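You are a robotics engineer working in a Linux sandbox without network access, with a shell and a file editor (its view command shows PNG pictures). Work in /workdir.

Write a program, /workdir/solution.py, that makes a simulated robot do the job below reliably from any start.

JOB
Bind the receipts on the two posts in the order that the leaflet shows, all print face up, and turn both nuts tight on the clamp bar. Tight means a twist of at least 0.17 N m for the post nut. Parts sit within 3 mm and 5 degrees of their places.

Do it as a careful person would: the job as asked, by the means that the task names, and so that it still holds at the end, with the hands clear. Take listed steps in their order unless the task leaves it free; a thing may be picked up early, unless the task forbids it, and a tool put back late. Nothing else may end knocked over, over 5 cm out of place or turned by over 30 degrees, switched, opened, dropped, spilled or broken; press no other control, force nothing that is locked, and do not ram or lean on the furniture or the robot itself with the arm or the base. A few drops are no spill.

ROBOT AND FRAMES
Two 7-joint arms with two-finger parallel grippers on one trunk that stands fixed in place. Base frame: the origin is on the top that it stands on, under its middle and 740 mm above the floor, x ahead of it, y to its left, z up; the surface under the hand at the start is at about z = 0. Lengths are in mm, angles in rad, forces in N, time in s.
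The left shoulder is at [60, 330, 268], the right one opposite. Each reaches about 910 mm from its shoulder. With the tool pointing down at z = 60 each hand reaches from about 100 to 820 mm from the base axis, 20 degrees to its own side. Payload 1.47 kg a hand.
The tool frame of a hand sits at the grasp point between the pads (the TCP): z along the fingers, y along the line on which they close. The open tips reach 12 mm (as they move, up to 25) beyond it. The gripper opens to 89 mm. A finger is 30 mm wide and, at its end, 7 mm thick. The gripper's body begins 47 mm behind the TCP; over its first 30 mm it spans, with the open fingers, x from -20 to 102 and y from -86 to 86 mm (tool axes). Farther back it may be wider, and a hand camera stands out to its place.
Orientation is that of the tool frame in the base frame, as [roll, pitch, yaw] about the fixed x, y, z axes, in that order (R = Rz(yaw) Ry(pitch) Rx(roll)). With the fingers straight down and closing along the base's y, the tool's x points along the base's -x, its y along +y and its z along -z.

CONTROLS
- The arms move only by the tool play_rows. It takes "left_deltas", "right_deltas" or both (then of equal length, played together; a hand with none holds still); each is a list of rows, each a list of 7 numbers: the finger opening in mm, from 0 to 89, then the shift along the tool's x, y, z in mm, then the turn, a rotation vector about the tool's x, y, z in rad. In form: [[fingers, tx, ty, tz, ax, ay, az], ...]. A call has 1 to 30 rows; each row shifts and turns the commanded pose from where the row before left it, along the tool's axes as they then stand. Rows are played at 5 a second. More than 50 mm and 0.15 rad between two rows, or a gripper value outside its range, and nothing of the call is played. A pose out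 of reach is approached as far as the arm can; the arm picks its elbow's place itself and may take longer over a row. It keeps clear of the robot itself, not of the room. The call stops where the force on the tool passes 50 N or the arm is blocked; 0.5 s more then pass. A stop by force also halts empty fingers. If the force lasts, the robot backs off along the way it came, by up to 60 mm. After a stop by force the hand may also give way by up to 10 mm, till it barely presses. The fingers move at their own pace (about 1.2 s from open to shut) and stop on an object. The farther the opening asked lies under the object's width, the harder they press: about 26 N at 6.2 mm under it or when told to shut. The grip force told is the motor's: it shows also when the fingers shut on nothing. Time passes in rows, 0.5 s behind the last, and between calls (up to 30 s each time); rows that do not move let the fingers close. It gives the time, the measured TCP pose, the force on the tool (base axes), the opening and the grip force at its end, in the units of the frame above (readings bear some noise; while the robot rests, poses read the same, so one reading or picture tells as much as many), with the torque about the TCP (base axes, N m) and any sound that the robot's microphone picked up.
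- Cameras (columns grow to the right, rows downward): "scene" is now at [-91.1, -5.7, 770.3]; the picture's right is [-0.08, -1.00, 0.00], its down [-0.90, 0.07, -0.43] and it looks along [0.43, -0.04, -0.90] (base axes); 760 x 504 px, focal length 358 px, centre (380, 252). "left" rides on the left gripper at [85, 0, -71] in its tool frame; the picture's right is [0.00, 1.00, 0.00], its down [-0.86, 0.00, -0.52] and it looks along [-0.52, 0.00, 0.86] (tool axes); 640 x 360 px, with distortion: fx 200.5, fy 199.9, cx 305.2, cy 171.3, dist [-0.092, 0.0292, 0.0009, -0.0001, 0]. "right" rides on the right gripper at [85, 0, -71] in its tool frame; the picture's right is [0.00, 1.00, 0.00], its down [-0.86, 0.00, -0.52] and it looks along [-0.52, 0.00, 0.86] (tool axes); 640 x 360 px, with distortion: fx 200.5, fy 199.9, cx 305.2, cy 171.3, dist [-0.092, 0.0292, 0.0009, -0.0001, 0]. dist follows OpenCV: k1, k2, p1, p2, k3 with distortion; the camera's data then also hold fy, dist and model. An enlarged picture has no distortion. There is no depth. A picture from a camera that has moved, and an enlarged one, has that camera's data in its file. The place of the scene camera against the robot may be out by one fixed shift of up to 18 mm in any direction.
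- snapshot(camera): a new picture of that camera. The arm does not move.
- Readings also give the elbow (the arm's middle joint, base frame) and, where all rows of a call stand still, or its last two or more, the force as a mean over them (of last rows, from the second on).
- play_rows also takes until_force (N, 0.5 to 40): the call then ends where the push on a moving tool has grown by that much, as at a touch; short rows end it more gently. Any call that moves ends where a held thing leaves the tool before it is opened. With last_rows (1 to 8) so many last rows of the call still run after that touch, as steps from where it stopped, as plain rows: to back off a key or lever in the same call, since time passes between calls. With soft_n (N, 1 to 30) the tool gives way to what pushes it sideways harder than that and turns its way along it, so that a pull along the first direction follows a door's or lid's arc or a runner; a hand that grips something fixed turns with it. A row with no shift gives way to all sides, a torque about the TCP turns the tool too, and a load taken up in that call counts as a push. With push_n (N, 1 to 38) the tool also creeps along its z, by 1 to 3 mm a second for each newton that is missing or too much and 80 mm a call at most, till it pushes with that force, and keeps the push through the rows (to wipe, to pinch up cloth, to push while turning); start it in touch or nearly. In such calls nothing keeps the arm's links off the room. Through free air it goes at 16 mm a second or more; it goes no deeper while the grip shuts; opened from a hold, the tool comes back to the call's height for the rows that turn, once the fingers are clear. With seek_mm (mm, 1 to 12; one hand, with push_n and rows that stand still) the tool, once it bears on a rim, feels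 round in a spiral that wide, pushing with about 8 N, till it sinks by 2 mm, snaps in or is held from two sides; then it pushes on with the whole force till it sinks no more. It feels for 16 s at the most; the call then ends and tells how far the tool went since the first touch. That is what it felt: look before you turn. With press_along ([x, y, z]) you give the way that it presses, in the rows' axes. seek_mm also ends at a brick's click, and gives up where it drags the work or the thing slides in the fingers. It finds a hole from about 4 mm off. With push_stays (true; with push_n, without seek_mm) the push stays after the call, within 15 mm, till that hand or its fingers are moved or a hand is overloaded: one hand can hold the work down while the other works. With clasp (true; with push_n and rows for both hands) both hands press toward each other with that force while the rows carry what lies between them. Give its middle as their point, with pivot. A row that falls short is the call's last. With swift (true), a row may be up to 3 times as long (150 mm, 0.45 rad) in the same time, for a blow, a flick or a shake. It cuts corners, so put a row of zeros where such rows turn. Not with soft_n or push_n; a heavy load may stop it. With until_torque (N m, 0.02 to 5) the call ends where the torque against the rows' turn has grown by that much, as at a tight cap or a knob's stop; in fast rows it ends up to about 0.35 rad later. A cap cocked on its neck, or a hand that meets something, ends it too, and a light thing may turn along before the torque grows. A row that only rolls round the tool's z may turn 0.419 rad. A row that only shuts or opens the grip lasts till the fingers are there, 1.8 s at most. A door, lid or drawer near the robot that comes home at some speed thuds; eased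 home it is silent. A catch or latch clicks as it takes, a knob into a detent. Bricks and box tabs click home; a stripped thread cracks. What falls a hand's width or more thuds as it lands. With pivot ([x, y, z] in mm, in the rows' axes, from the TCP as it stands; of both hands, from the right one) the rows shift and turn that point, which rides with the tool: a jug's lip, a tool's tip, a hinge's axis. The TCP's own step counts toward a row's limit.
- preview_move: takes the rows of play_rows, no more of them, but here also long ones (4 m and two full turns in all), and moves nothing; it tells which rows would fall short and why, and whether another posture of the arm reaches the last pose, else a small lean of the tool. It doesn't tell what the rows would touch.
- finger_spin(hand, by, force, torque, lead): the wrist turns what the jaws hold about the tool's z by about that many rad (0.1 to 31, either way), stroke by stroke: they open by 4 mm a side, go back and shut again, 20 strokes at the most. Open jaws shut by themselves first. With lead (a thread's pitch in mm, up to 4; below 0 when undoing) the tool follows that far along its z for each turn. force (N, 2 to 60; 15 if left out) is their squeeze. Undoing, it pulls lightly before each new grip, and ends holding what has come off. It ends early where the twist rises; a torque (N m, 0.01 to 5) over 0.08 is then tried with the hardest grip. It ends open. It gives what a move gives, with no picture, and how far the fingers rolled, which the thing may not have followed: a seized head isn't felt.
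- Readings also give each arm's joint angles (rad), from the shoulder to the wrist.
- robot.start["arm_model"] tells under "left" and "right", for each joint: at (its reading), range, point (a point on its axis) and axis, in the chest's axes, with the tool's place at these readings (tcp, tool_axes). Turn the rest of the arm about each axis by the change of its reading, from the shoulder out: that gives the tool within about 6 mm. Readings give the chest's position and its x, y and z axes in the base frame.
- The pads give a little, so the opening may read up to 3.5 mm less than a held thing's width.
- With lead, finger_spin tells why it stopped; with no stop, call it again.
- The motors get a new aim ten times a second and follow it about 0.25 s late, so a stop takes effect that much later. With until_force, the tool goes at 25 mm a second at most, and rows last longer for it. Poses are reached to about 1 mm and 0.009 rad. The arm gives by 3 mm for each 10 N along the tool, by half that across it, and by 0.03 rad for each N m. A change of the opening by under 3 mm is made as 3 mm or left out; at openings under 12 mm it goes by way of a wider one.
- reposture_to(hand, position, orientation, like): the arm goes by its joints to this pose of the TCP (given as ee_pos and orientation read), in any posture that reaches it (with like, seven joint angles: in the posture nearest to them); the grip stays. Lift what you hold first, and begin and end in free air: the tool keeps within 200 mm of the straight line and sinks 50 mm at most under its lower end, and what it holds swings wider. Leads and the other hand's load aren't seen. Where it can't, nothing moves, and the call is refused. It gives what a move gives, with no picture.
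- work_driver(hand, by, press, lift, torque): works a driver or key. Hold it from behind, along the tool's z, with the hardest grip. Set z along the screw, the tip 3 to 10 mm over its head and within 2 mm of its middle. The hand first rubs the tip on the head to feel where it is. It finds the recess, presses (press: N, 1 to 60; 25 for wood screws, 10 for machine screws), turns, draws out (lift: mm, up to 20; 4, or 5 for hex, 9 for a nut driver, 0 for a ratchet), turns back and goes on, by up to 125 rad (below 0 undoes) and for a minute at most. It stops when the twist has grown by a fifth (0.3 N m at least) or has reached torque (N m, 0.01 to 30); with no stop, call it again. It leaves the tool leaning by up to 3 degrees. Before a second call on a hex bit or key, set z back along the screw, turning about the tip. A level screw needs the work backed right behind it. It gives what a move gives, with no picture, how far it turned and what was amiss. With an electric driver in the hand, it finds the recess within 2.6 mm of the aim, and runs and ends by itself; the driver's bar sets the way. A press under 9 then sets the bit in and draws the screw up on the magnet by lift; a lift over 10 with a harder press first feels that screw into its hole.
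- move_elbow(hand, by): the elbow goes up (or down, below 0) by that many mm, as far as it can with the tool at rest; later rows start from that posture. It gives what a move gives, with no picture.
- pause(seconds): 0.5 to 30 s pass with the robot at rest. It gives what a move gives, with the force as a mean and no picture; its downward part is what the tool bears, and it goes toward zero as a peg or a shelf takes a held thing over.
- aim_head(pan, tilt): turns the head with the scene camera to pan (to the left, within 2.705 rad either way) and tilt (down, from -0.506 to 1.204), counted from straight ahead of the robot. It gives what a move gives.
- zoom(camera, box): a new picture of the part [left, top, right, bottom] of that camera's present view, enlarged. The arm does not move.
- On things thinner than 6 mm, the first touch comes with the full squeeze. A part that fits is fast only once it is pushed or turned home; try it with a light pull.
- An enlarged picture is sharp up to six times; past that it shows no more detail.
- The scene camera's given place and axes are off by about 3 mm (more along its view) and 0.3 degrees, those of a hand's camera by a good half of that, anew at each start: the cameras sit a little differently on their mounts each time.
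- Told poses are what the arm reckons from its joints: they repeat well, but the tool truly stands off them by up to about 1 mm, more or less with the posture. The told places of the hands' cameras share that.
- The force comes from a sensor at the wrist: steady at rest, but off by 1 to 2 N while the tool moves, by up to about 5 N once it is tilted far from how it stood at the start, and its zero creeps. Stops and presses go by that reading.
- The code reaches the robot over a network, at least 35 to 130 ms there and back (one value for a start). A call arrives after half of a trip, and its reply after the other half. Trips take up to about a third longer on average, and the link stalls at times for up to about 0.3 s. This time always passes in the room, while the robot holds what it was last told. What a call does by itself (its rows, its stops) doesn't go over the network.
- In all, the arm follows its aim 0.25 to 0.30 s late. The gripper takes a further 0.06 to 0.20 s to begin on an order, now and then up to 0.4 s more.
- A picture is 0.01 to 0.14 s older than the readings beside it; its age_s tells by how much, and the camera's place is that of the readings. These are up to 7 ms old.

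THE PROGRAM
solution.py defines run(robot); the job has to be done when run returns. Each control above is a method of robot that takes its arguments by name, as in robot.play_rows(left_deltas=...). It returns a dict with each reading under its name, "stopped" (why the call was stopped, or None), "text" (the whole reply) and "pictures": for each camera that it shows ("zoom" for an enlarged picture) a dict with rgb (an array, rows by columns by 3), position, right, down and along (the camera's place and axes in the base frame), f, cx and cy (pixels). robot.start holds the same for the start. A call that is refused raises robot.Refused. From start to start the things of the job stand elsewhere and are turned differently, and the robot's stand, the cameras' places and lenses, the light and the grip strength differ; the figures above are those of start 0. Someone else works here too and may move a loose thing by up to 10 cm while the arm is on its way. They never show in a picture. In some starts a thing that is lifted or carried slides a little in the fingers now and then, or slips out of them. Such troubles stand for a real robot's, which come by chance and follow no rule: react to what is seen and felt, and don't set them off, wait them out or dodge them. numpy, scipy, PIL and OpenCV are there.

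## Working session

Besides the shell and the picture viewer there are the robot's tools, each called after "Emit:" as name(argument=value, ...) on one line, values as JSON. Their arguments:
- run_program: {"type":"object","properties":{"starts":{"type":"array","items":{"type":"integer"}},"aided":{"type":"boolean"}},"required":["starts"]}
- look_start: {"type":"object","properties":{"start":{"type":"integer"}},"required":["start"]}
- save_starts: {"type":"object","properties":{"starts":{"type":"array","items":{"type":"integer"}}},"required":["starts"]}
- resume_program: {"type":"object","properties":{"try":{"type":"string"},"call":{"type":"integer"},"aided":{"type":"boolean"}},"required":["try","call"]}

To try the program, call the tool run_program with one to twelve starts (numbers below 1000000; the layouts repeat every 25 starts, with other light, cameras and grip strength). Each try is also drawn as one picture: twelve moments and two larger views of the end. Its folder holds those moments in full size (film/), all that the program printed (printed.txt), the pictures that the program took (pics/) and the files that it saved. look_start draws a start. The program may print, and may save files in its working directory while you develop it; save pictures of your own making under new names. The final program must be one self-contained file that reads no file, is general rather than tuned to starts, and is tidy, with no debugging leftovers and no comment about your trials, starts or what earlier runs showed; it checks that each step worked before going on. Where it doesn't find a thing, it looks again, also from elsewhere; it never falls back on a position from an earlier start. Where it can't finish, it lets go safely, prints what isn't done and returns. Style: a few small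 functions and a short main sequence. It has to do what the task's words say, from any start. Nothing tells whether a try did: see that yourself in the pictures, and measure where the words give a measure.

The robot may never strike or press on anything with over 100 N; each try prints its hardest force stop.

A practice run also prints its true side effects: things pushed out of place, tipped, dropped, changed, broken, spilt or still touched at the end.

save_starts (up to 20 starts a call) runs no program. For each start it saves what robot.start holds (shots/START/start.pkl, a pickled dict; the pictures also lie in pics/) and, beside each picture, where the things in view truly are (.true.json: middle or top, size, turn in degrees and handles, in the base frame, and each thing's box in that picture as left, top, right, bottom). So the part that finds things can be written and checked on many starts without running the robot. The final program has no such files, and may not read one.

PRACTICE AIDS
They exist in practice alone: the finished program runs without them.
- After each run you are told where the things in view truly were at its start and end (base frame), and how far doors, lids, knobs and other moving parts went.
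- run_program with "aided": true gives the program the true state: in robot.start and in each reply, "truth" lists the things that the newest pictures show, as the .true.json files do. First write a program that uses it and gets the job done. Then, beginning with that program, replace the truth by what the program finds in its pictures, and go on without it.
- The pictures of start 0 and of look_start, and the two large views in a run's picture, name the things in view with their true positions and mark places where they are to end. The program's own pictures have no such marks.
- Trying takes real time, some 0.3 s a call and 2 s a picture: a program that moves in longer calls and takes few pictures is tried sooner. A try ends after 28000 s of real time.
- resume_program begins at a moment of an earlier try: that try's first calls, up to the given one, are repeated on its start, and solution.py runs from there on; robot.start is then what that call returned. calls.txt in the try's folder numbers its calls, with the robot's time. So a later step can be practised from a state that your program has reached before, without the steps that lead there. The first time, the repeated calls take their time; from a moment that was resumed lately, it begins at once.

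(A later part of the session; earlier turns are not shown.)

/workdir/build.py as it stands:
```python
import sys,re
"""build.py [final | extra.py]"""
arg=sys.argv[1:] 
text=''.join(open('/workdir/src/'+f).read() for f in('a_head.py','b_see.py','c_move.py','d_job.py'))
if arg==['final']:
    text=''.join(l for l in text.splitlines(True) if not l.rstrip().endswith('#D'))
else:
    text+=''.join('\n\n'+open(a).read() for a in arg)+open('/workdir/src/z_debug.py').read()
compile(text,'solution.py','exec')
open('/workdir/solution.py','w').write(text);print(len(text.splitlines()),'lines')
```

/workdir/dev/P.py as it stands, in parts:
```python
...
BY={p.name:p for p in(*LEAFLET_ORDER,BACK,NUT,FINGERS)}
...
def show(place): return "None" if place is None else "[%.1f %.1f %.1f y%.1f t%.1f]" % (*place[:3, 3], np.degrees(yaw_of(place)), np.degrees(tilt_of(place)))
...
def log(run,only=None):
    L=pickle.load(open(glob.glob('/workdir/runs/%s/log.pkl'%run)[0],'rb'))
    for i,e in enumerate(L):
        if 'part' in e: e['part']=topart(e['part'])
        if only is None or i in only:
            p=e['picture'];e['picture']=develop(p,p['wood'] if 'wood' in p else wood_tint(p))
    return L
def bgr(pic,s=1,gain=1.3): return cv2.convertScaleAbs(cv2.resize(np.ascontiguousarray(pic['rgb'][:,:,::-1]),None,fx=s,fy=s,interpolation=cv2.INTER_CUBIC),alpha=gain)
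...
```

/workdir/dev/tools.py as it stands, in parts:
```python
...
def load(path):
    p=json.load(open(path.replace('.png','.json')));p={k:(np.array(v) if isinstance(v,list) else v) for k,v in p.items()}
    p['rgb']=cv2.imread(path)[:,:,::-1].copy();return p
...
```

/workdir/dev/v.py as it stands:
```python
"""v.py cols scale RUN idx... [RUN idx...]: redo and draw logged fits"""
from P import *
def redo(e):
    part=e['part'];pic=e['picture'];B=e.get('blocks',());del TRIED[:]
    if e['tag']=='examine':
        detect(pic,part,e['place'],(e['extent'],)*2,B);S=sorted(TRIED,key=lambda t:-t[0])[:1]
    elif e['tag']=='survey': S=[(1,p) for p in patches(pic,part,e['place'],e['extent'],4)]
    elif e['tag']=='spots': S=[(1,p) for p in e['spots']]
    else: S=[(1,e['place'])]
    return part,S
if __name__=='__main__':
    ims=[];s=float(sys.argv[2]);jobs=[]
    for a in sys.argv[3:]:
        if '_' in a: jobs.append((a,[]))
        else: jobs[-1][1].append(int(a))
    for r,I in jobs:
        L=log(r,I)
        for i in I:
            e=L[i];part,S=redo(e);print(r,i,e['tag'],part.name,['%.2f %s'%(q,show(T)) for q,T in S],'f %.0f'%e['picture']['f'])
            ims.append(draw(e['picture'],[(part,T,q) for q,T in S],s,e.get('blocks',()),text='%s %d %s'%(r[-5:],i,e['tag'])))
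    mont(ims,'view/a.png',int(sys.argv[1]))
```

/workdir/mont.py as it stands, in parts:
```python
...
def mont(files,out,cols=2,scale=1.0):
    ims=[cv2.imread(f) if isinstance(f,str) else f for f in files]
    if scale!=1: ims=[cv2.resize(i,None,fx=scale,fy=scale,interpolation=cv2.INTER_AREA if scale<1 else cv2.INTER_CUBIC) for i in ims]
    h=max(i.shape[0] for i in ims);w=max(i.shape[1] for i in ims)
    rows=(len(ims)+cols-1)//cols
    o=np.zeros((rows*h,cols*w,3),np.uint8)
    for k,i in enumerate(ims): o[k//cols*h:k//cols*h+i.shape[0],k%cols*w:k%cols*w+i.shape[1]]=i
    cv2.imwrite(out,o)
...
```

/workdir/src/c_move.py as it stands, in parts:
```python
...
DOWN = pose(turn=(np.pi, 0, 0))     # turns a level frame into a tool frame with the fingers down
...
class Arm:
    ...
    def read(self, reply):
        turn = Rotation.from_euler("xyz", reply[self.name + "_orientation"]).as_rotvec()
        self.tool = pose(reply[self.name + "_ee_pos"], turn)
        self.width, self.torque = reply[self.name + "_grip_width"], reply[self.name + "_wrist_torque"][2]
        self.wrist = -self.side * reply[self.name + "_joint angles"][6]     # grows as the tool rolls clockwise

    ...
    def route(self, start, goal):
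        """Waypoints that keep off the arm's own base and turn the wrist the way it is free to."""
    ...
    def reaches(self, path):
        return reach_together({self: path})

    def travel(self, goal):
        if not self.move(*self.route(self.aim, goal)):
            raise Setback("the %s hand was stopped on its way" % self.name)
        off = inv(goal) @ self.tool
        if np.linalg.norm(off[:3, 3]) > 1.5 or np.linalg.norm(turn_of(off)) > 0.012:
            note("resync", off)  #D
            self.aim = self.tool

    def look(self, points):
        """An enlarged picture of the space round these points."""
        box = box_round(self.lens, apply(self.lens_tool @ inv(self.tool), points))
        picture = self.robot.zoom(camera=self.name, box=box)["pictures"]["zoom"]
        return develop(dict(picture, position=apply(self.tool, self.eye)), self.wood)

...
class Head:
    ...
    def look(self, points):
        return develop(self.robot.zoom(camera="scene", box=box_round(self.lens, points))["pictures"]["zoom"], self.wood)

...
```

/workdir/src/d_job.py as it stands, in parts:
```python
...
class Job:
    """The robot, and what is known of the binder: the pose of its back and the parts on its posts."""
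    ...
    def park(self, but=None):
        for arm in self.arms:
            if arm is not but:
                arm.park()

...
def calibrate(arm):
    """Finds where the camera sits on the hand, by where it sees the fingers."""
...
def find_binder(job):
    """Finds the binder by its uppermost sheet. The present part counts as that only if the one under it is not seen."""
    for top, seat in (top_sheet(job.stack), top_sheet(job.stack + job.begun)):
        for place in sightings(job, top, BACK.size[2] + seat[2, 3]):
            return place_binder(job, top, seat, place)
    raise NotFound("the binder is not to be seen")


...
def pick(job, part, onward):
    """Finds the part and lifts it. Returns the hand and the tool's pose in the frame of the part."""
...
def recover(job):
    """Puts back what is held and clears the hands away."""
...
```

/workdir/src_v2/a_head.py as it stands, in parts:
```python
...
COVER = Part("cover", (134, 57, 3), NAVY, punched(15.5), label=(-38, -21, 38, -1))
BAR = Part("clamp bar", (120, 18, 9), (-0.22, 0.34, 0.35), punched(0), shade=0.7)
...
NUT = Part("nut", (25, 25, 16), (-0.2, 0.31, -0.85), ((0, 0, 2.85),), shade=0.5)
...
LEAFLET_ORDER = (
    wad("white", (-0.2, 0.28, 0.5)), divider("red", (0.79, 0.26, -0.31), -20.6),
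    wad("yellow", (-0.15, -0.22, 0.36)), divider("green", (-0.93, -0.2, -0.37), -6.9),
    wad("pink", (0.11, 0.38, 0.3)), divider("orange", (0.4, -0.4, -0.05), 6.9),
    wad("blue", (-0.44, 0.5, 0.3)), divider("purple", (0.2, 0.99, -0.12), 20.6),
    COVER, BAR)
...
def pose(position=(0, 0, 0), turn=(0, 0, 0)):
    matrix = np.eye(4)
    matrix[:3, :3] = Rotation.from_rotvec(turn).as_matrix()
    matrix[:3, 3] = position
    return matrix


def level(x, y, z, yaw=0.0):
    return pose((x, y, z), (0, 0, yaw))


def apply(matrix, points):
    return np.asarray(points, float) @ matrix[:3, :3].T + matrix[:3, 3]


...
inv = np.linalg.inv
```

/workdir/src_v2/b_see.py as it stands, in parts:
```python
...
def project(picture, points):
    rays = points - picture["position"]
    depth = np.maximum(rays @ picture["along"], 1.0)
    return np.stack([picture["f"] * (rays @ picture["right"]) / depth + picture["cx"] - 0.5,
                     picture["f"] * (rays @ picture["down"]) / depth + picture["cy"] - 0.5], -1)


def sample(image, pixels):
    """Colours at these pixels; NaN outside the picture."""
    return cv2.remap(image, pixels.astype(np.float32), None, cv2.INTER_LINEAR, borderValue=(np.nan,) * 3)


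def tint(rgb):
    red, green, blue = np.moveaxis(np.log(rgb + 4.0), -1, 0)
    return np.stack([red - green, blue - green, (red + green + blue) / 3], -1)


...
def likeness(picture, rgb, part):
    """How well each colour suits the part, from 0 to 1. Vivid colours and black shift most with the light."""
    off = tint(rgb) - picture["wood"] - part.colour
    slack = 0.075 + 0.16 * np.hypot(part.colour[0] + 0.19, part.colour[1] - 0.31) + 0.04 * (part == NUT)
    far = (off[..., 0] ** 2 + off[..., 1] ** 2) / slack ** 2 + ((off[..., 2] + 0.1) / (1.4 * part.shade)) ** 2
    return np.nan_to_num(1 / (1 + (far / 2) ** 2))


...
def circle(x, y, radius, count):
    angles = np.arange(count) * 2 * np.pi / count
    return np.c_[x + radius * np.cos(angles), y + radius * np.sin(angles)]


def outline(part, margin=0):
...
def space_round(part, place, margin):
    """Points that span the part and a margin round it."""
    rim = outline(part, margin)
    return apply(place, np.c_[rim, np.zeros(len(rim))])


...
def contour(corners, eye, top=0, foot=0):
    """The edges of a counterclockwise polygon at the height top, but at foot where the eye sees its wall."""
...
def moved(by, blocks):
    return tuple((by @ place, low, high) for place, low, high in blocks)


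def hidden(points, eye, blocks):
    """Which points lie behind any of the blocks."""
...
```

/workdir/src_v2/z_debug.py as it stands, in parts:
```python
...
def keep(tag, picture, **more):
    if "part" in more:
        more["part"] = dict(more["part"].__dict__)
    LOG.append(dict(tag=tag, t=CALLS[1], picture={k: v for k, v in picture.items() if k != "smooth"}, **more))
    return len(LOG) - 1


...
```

View /workdir/runs/034_start12/film.png

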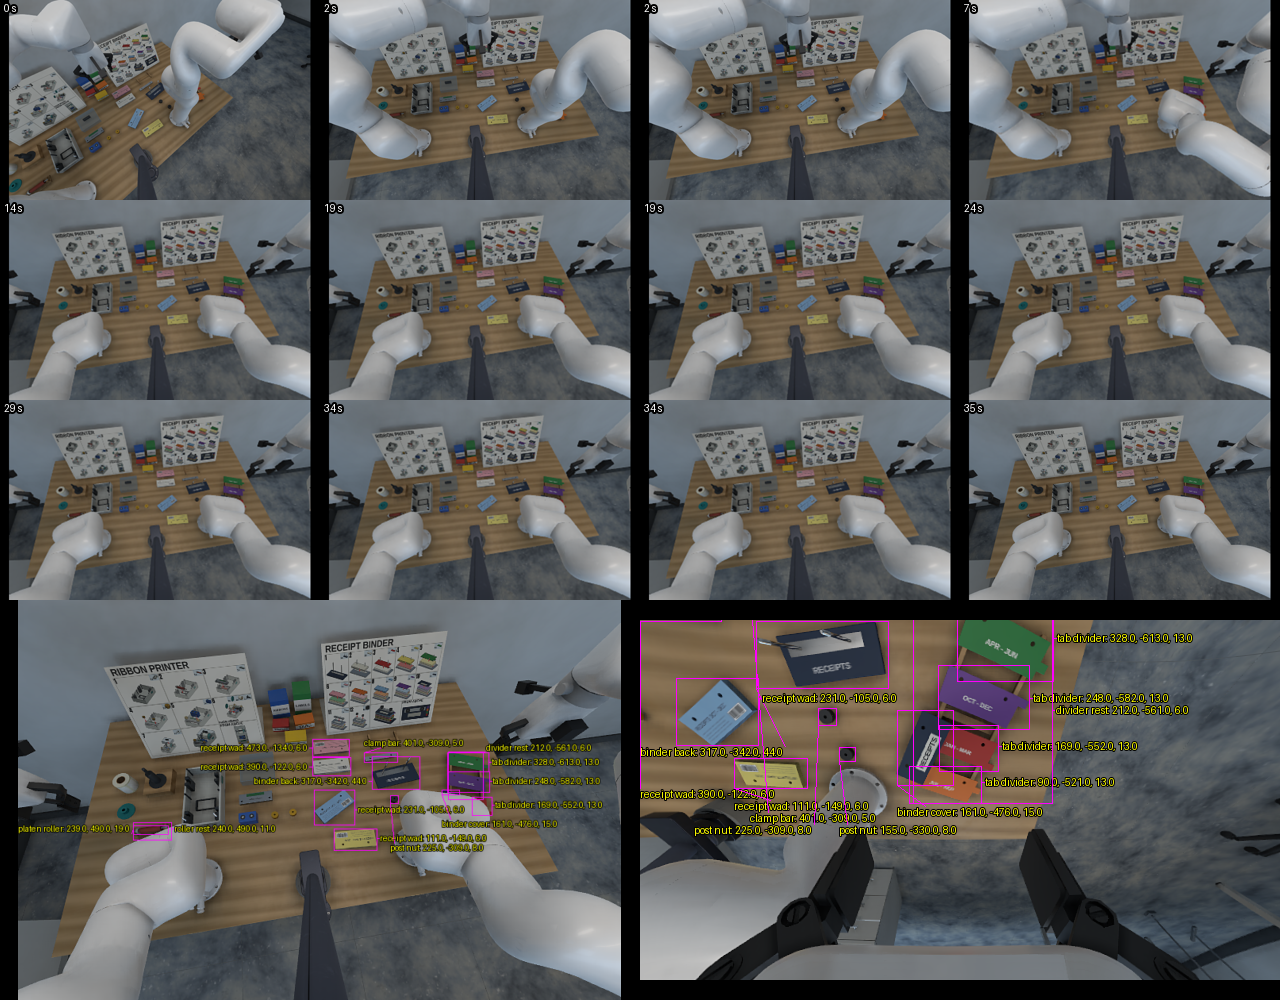

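```bash
cd /workdir && awk '/on posts pink/{f=1} f&&c++<34' runs/026_start24/printed.txt | cut -c1-170; cat dev/P.py
```

```text
 262 #229 on posts pink wad [-0.8 0.2 0.2 y-0.1 t1.5]
 270 #232 survey orange divider 58
 270 #233 survey orange divider 59
 274 #235 survey orange divider 60
 276 #237 survey orange divider 61
 285 #241 survey orange divider 62
 288 #243 survey orange divider 63
Setback: the orange divider is not to be seen
 292 #247 survey pink wad 64
 292 #248 examine pink wad ['1.00 [329.2 -265.0 40.5 y0.5 t0.0]', '1.00 [329.3 -265.1 40.4 y0.5 t0.1]'] 65
 296 #251 examine orange divider ['0.90 [327.4 -265.2 47.7 y0.4 t0.8]', '0.89 [327.3 -264.7 46.8 y0.3 t0.1]'] 66
 299 #254 survey orange divider 67
 299 #255 survey orange divider 68
 302 #257 survey orange divider 69
 305 #259 survey orange divider 70
 313 #263 survey orange divider 71
 316 #265 survey orange divider 72
Setback: the orange divider is not to be seen
 320 #269 survey pink wad 73
 320 #270 examine pink wad ['1.00 [329.2 -265.0 40.5 y0.5 t0.0]', '1.00 [329.3 -265.1 40.4 y0.5 t0.1]'] 74
 323 #273 examine orange divider ['0.91 [327.2 -265.4 47.7 y0.4 t0.8]', '0.89 [327.0 -265.0 46.9 y0.3 t0.1]'] 75
 326 #276 survey orange divider 76
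 326 #277 survey orange divider 77
 330 #279 survey orange divider 78
 330 #280 examine orange divider ['0.66 [181.6 -463.5 12.9 y-92.9 t0.0]', '0.62 [181.0 -463.5 13.0 y-93.0 t1.6]'] 79
 330 #282 choose right [0 0 0]
 334 #284 examine orange divider ['1.00 [182.0 -463.7 14.0 y-92.9 t0.1]', '1.00 [182.0 -463.7 14.2 y-92.9 t0.7]'] 80
 343 #288 take orange divider [182.0 -463.7 30.0 y-92.9 t0.1] short -0.84 [-0.48 -0.1  -0.31] width 54.90
 350 #294 in hand [0.99 0.97] [0.3 0.0 -0.6 y0.1 t0.5] 81
 350 #295 examine pink wad ['1.00 [327.5 -266.4 47.8 y0.5 t0.9]', '1.00 [327.5 -266.4 47.8 y0.5 t0.9]'] 82
 350 #296 posts [1. 1.] [334.3 -266.8 9.1 y0.3 t0.0] 83
 352 #298 in hand [0.91 0.91] [0.1 0.1 -0.2 y-0.1 t0.2] 84
 362 #308 sink [0.37 0.35 0.53 0.53 0.75 0.28 0.46 0.08 0.28 0.78]
 362 #308 lower: left 0.28
import sys,pickle,json,time,glob,re
sys.path.insert(0,'/workdir');sys.path.insert(0,'/workdir/dev')
exec(''.join(open('/workdir/src/'+f).read() for f in('a_head.py','b_see.py','c_move.py','d_job.py')))
from mont import mont
np.set_printoptions(precision=2,suppress=True,linewidth=170)
ALL={p.name.split()[0]:p for p in LEAFLET_ORDER};ALL.update(back=BACK,bar=BAR,nut=NUT)
BY={p.name:p for p in(*LEAFLET_ORDER,BACK,NUT,FINGERS)}
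def note(*a): pass
def keep(*a,**k): pass
def show(place): return "None" if place is None else "[%.1f %.1f %.1f y%.1f t%.1f]" % (*place[:3, 3], np.degrees(yaw_of(place)), np.degrees(tilt_of(place)))
def tried():
    best = sorted(TRIED, key=lambda t: -t[0])[:3]; del TRIED[:]
    return ["%.2f %s" % (q, show(p)) for q, p in best]
def topart(d):
    if isinstance(d,str): return BY[d]
    p=BAR_ON_EDGE if d['size']==(120,9,18) else BY[d['name']]
    return replace(p,load=d.get('load',()))
def log(run,only=None):
    L=pickle.load(open(glob.glob('/workdir/runs/%s/log.pkl'%run)[0],'rb'))
    for i,e in enumerate(L):
        if 'part' in e: e['part']=topart(e['part'])
        if only is None or i in only:
            p=e['picture'];e['picture']=develop(p,p['wood'] if 'wood' in p else wood_tint(p))
    return L
def bgr(pic,s=1,gain=1.3): return cv2.convertScaleAbs(cv2.resize(np.ascontiguousarray(pic['rgb'][:,:,::-1]),None,fx=s,fy=s,interpolation=cv2.INTER_CUBIC),alpha=gain)
def dots(im,px,col,s=1):
    for u in (px+.5)*s-.5:
        if np.all(np.abs(u)<5000): cv2.circle(im,tuple(int(v*16) for v in u),12,col,-1,cv2.LINE_AA,4)
def draw(pic,items,s=1,blocks=(),crop=False,text=''):
    im=bgr(pic,s);Q=[]
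    for part,T,q in items:
        e=visible_edges(part,apply(inv(T),pic['position']));X=apply(T,e[:,:3]);X=X[~hidden(X,pic['position'],[*blocks,*moved(T,part.load)])]
        px=project(pic,X);Q.append(px*s);dots(im,px,(0,255,0) if q>.5 else (0,0,255),s)
    if crop and Q and len(np.vstack(Q)):
        Q=np.vstack(Q);a=np.maximum(Q.min(0)-15,0).astype(int);b=(Q.max(0)+15).astype(int);im=np.ascontiguousarray(im[a[1]:b[1],a[0]:b[0]])
    if text: cv2.putText(im,text,(4,16),0,.55,(0,255,255),2)
    return im
```

```bash
cd /workdir && python dev/v.py 3 0.6 026_start24 58 60 61 69 78 79
```

```text
026_start24 58 survey orange divider [] f 541
026_start24 60 survey orange divider [] f 267
026_start24 61 survey orange divider [] f 267
026_start24 69 survey orange divider [] f 267
026_start24 78 survey orange divider ['1.00 [183.0 -465.0 13.5 y88.0 t0.0]'] f 268
026_start24 79 examine orange divider ['0.66 [181.6 -463.5 12.9 y-92.9 t0.0]'] f 1171
```

View /workdir/view/a.png

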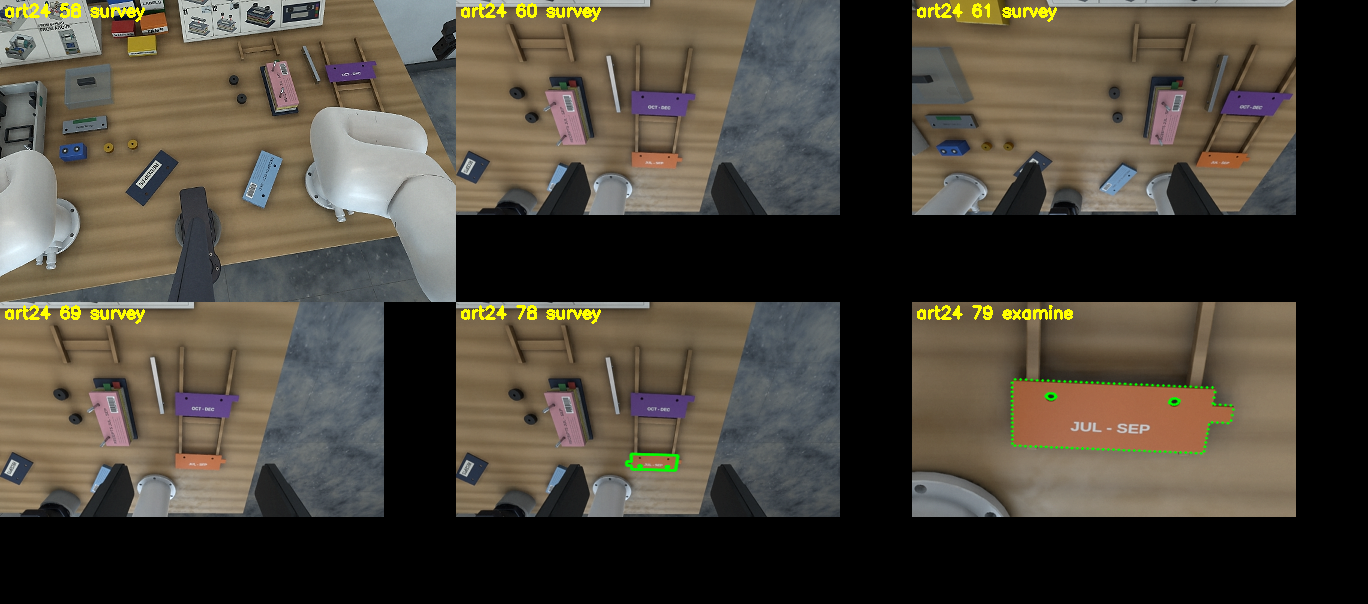

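```bash
cd /workdir && cat > dev/col.py <<'E'
from P import *
import collections
S=collections.defaultdict(list)
def rim(pic,part,T,B=()):
    c=outline(replace(part,tab=None),-3);pts=apply(T,contour(c,np.zeros(3))[:,:3]);pts=pts[~hidden(pts,pic['position'],[*B,*moved(T,part.load)])]
    rgb=sample(pic['smooth'],project(pic,pts[None]))[0];ok=~np.isnan(rgb[:,0])
    return np.median(tint(rgb[ok])-pic['wood'],0),likeness(pic,rgb[ok],part).mean()
L=log('026_start24',[60,61,69,78,79,80])
o=LEAFLET_ORDER[5]
for i in (60,61,69,78,79,80):
    print(i,rim(L[i]['picture'],o,level(182,-463.7,13.5,np.radians(-92.9))),L[i]['picture']['wood'])
for r in sorted(glob.glob('/workdir/runs/026_*')):
    r=r.split('/')[-1];L=log(r)
    for e in L:
        if e['tag']=='held':
            t,l=rim(e['picture'],e['part'],e['place'],e['blocks']);S[e['part'].name].append([*t,l])
    del L
for k,v in S.items():
    v=np.array(v);print(k,len(v),BY[k].colour,'min',v.min(0),'max',v.max(0))
E
python dev/col.py
```

```text
60 (array([ 0.28, -0.03,  0.22]), np.float64(0.25947729876087894)) [ 0.15 -0.28  4.32]
61 (array([ 0.35, -0.25, -0.04]), np.float64(0.8961923190048167)) [ 0.15 -0.28  4.32]
69 (array([ 0.27, -0.03,  0.26]), np.float64(0.24679955488706112)) [ 0.15 -0.28  4.32]
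78 (array([ 0.28, -0.03,  0.14]), np.float64(0.2851690171313283)) [ 0.15 -0.28  4.32]
79 (array([ 0.32, -0.08,  0.14]), np.float64(0.4290961803039913)) [ 0.15 -0.28  4.32]
80 (array([ 0.39, -0.39, -0.05]), np.float64(0.9993776050771647)) [ 0.15 -0.28  4.32]
white wad 14 (-0.2, 0.28, 0.5) min [-0.25  0.27  0.16  0.76] max [-0.19  0.32  0.74  0.96]
red divider 12 (0.79, 0.26, -0.31) min [ 0.67  0.26 -0.77  0.67] max [ 0.86  0.3  -0.28  0.95]
yellow wad 13 (-0.15, -0.22, 0.36) min [-0.18 -0.24  0.13  0.8 ] max [-0.12 -0.19  0.47  0.97]
green divider 16 (-0.93, -0.2, -0.37) min [-1.05 -0.25 -0.91  0.69] max [-0.84 -0.11 -0.33  0.96]
pink wad 13 (0.11, 0.38, 0.3) min [-0.    0.37 -0.02  0.39] max [0.12 0.42 0.3  0.98]
orange divider 82 (0.4, -0.4, -0.05) min [ 0.3  -0.47 -0.45  0.57] max [ 0.41 -0.13  0.04  0.94]
blue wad 11 (-0.44, 0.5, 0.3) min [-0.49  0.49  0.01  0.78] max [-0.43  0.54  0.29  0.97]
purple divider 10 (0.2, 0.99, -0.12) min [ 0.06  0.87 -0.53  0.65] max [ 0.22  1.05 -0.14  0.95]
cover 10 (-0.37, 0.57, -0.62) min [-0.42  0.04 -1.06  0.25] max [-0.03  0.61 -0.34  0.88]
clamp bar 8 (-0.22, 0.34, 0.35) min [-0.31  0.34 -0.43  0.66] max [-0.25  0.39  0.48  0.93]
nut 10 (-0.2, 0.31, -0.85) min [-0.29  0.29 -1.26  0.64] max [-0.19  0.39 -0.38  0.98]
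```

```bash
cd /workdir && cp -r src src_v3 && cat > dev/x9.py <<'E'
def run(robot):
    job = Job(robot)
    for arm in job.arms:
        calibrate(arm)
    find_binder(job)
    job.park()
    for part in (COVER, LEAFLET_ORDER[0], LEAFLET_ORDER[1], BAR, NUT):
        try:
            def onward(arm, hold):
                return [[level(330, -150 * -arm.side, 300, 0) @ DOWN]]
            arm, hold = pick(job, part, onward)
            up = level(330, 150 * arm.side, 300, 0) @ DOWN
            for yaw in (2.1, 1.57, 1.0):
                goal = level(380, 120 * arm.side, 300, -arm.side * yaw) @ DOWN @ pose(turn=(0, 1.5, 0))
                if arm.reaches([up] + arm.route(up, goal)):
                    arm.travel(up)
                    arm.travel(goal)
                    pts = np.vstack([space_round(part, arm.tool @ inv(hold), 25)])
                    keep("under", job.head.look(pts))
                    keep("side", job.head.look(apply(arm.tool, list(itertools.product((-40, 120), (-60, 60), (-130, 30))))))
                    arm.travel(up)
                    break
            recover(job)
        except Setback as e:
            print("Setback", e)
            recover(job)
    arm = job.arms[0]
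    eye = job.head.lens["position"]
    for where in ((330, -150, 330),):
        y = eye - where
        y /= np.linalg.norm(y)
        z = np.array([0, 1.0, 0]) - y[1] * y
        z /= np.linalg.norm(z)
        for s in (1, -1):
            goal = pose(where)
            goal[:3, :3] = np.c_[np.cross(s * y, z), s * y, z]
            try:
                arm.read(robot.reposture_to(hand="right", position=list(where), orientation=Rotation.from_matrix(goal[:3, :3]).as_euler("xyz").tolist()))
                arm.aim = arm.tool
                keep("grip", job.head.look(apply(arm.tool, list(itertools.product((-60, 120), (0,), (-200, 30))))), tool=arm.tool)
                break
            except robot.Refused as e:
                print(e)
E
python build.py dev/x9.py
```

```text
1252 lines
```

Emit:
run_program(starts=[9])

```text
start 9: the program ran to its end; ended at 258 s after 145 calls; force stops 0; side effects: none; picture: runs/035_start9/film.png
truly, at the start (base frame, mm): binder back middle [290.0, -52.0, 44.0], turned -91.0 degrees; receipt wad middle [387.0, 183.0, 6.0], turned 84.0 degrees; tab divider middle [276.0, -278.0, 13.0], turned -87.0 degrees; receipt wad middle [167.0, 142.0, 6.0], turned 95.0 degrees; tab divider middle [446.0, -270.0, 13.0], turned -87.0 degrees; receipt wad middle [477.0, 160.0, 6.0], turned -89.0 degrees; tab divider middle [191.0, -282.0, 13.0], turned -87.0 degrees; receipt wad middle [272.0, 228.0, 6.0], turned 112.0 degrees; tab divider middle [361.0, -274.0, 13.0], turned -87.0 degrees; binder cover middle [277.0, 236.0, 14.0], turned 61.0 degrees; clamp bar middle [451.0, 60.0, 5.0], turned -8.0 degrees; post nut middle [283.0, 69.0, 8.0], turned -39.0 degrees; post nut middle [157.0, -131.0, 8.0],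 turned -55.0 degrees; divider rest middle [319.0, -269.0, 6.0], turned -87.0 degrees; leaflet middle [629.0, -40.0, 133.0], turned -90.0 degrees; cover rest middle [475.0, -40.0, 6.0], turned -90.0 degrees
truly, at the end (base frame, mm): binder back middle [290.0, -52.0, 44.0], turned -91.0 degrees; receipt wad middle [386.0, 184.0, 6.0], turned 84.0 degrees; tab divider middle [276.0, -279.0, 13.0], turned -87.0 degrees; receipt wad middle [167.0, 142.0, 6.0], turned 95.0 degrees; tab divider middle [446.0, -270.0, 13.0], turned -87.0 degrees; receipt wad middle [477.0, 160.0, 6.0], turned -89.0 degrees; tab divider middle [191.0, -282.0, 13.0], turned -87.0 degrees; receipt wad middle [272.0, 228.0, 6.0], turned 112.0 degrees; tab divider middle [361.0, -274.0, 13.0], turned -87.0 degrees; binder cover middle [277.0, 236.0, 14.0], turned 61.0 degrees; clamp bar middle [452.0, 62.0, 5.0], turned -8.0 degrees; post nut middle [283.0, 69.0, 8.0], turned -39.0 degrees; post nut middle [157.0, -131.0, 8.0], turned -55.0 degrees; ribbon cassette middle [230.0, 480.0, 16.0], turned -90.0 degrees; thumb nut middle [230.0, 395.0, 8.0], turned -90.0 degrees; print head middle [305.0, 455.0, 6.0], turned -90.0 degrees
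.16 -0.27] width 56.80
  53 #31   ! left [277.2 235.4 34.2 y60.7 t0.1] w 56.80 F [0.0, 0.2, 0.5] stopped in row 2 (left hand): the force on the tool changed by as much as was asked; the c []
  61 #37 survey white wad 9
  61 #38 examine white wad ['0.99 [374.9 183.0 5.7 y84.1 t0.1]', '0.99 [375.4 183.0 5.1 y84.4 t0.9]'] 10
  61 #40 choose left [3.14 0.   0.  ]
  66 #42 examine white wad ['1.00 [386.4 182.7 12.5 y84.5 t0.1]', '0.66 [386.5 184.0 12.0 y84.5 t1.7]'] 11
  75 #46 take white wad [386.4 182.7 24.5 y-95.5 t0.1] short -1.27 [-0.45  0.22 -0.28] width 54.90
  99 #57   ! left [386.2 183.2 24.6 y-95.6 t0.2] w 54.90 F [0.2, 0.5, 0.6] stopped in row 2 (left hand): the force on the tool changed by as much as was asked; the c []
 107 #63 survey red divider 14
 107 #64 examine red divider ['0.84 [262.3 -273.0 5.3 y-87.6 t0.6]', '0.84 [262.3 -273.0 5.3 y-87.6 t0.6]'] 15
 107 #66 choose right [3.14 0.   0.  ]
 112 #67 resync [-0.2 -1.6 0.1 y-0.3 t0.2]
 112 #68 examine red divider ['1.00 [275.9 -271.1 13.8 y-86.9 t0.1]', '1.00 [275.9 -271.0 14.1 y-86.9 t0.7]'] 16
 122 #72 take red divider [275.9 -271.1 29.8 y93.1 t0.1] short -1.24 [ 0.29  0.06 -0.71] width 54.90
 128 #76 resync [1.5 0.4 -0.9 y0.2 t0.4]
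 145 #83   ! right [275.9 -271.4 30.7 y92.9 t0.2] w 54.90 F [-0.2, 0.4, 0.5] stopped in row 2 (right hand): the force on the tool changed by as much as was asked; the  []
 153 #89 survey clamp bar 19
 153 #90 examine clamp bar ['0.97 [439.2 59.2 1.6 y-8.6 t0.1]', '0.97 [438.7 59.1 2.3 y-8.6 t2.1]'] 20
 153 #92 choose left [3.14 0.   0.  ]
 160 #93 resync [1.7 -2.0 -0.5 y0.3 t0.3]
 160 #94 examine clamp bar ['1.00 [451.4 60.0 9.7 y-8.1 t0.0]', '1.00 [451.2 60.0 10.3 y-8.1 t0.4]'] 21
 169 #98 take clamp bar [451.4 60.0 27.8 y171.9 t0.0] short -1.16 [0.41 0.73 0.29] width 17.90
 208 #115 survey nut 24
 208 #116 examine nut ['0.96 [267.1 67.3 17.4 y-0.1 t0.0]', '0.96 [267.1 67.3 17.4 y-0.1 t0.0]'] 25
 208 #117 examine nut ['0.84 [140.1 -130.0 17.9 y-0.1 t0.0]', '0.84 [140.1 -130.0 17.9 y-0.1 t0.0]'] 26
 208 #118 examine nut ['0.02 [334.6 -547.8 16.0 y0.0 t0.0]', '0.02 [334.5 -547.8 16.2 y0.0 t0.0]'] 27
 208 #119 examine nut ['0.24 [1.7 -39.0 16.0 y0.1 t0.0]', '0.23 [2.1 -39.1 13.5 y0.1 t0.0]'] 28
 208 #121 choose right [1.57 0.   0.  ]
 213 #123 examine nut ['0.70 [157.1 -130.5 16.8 y-0.3 t0.0]', '0.70 [157.1 -130.9 16.0 y-0.5 t0.0]'] 29
 222 #127 take nut [157.1 -130.9 30.2 y89.5 t0.0] short -1.02 [-0.14 -0.34  0.22] width 24.40
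end: robot time 258, calls 145, cpu 8
```

```bash
cd /workdir && python - <<'E'
import sys;sys.path.insert(0,'dev')
from P import *
L=pickle.load(open('runs/035_start9/log.pkl','rb'))
ims=[]
for i,e in enumerate(L):
    if e['tag']=='under': ims.append(bgr(e['picture'],0.5))
    if e['tag']=='grip':
        p=e['picture'];im=bgr(p,1.0,1.5);T=e['tool']
        for x in range(-40,121,20):
            for z in range(-200,21,20):
                u=project(p,apply(T,[(x,0,z)]))[0].astype(int);cv2.circle(im,tuple(u.tolist()),2,(0,0,255) if x==0 or z==0 else (0,255,0),-1)
        cv2.imwrite('view/b.png',im);print(show(T))
print(len(ims),[e['tag'] for e in L][-5:])
if ims: mont(ims,'view/a.png',3)
E
grep -v "^ *[0-9]* #" runs/035_start9/printed.txt | head; grep "no:" runs/035_start9/printed.txt | cut -c1-300 | head -5
```

```text
[329.7 -150.2 330.4 y179.7 t80.8]
5 ['examine', 'examine', 'under', 'side', 'grip']
end: robot time 258, calls 145, cpu 8
```

View /workdir/view/a.png

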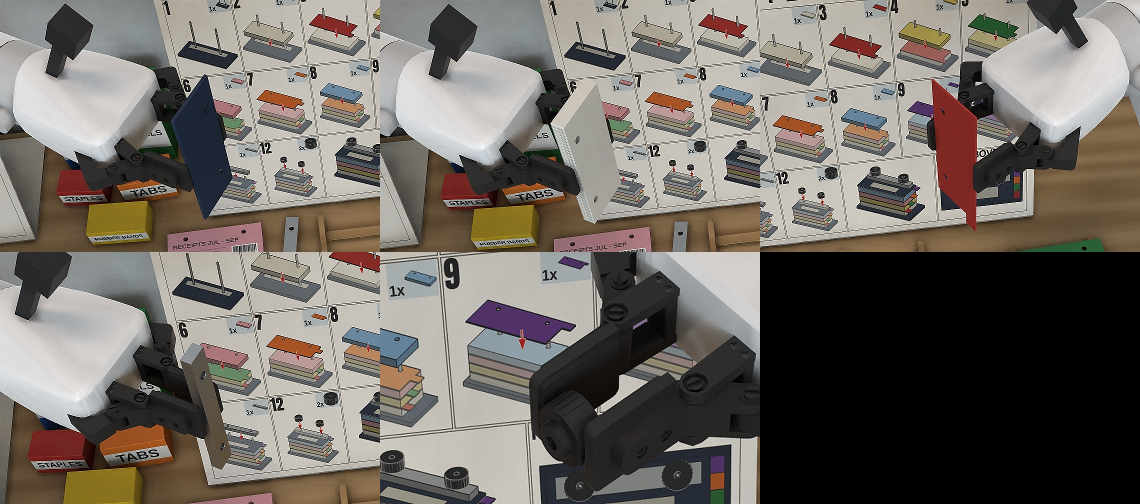

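View /workdir/view/b.png

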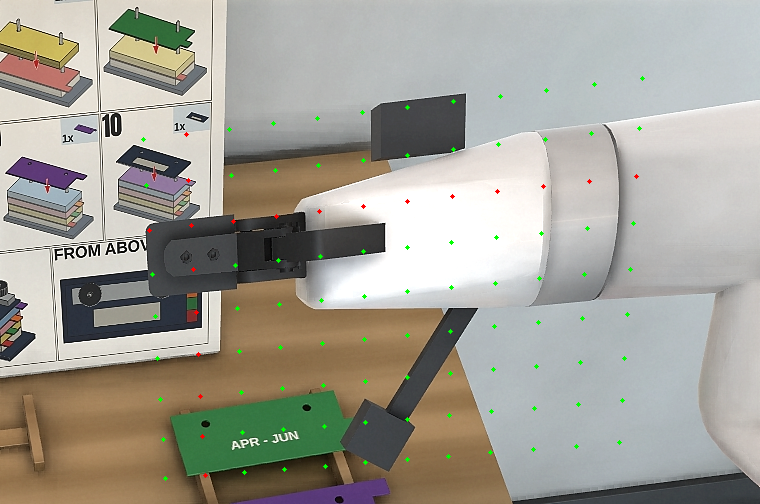

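```bash
cd /workdir && grep -B5 -A1 "does not lie" runs/026_start2/printed.txt | cut -c1-200; grep -h "posts \[" runs/026_start{0,1,2,24,4}/printed.txt | awk '{print $4,$5}' | tr -d '[]' | awk '$1<0.8||($2<0.6&&$2>=0&&$2<=1)' | tr '\n' ';'; i=$(grep -B2 "does not lie" runs/026_start2/printed.txt | grep "posts \[" | awk '{print $NF}'); python dev/v.py 2 1 026_start2 $i $((i-1))
```

```text
 790 #606   turn [317.0 -105.4 106.5 y135.2 t0.3] w 24.10 twist 0.23 wrist -1.66 turned 39.42 0
 796 #610 resync [1.7 -1.6 3.4 y0.8 t0.3]
 796 #611 examine cover ['0.98 [304.8 -145.2 65.3 y-84.1 t0.0]', '0.98 [304.9 -145.2 65.3 y-84.2 t0.6]'] 125
 796 #612 examine nut ['0.94 [316.0 -104.5 90.9 y-83.2 t0.0]', '0.94 [316.0 -104.5 90.9 y-83.2 t0.0]'] 126
 796 #613 posts [0.98 0.15] [306.1 -152.0 8.7 y-84.4 t0.0] 127
Setback: the nut does not lie in its seat
 804 #618 survey cover 128
0.5 0.52;0.74 1.;1. 0.47;1. 0.1;1. 0.52;0.77 0.51;0.6 0.58;0.98 0.15;1. 0.52;1. 0.54;1. 0.54;0.83 0.51;0.1 0.35;0.17 0.3;0.19 0.3;0.12 0.38;0.1 0.32;026_start2 127 binder binder back ['1.00 [306.1 -152.0 8.7 y-84.4 t0.0]'] f 344
026_start2 126 examine nut ['0.94 [316.0 -104.5 90.9 y-83.2 t0.0]'] f 452
```

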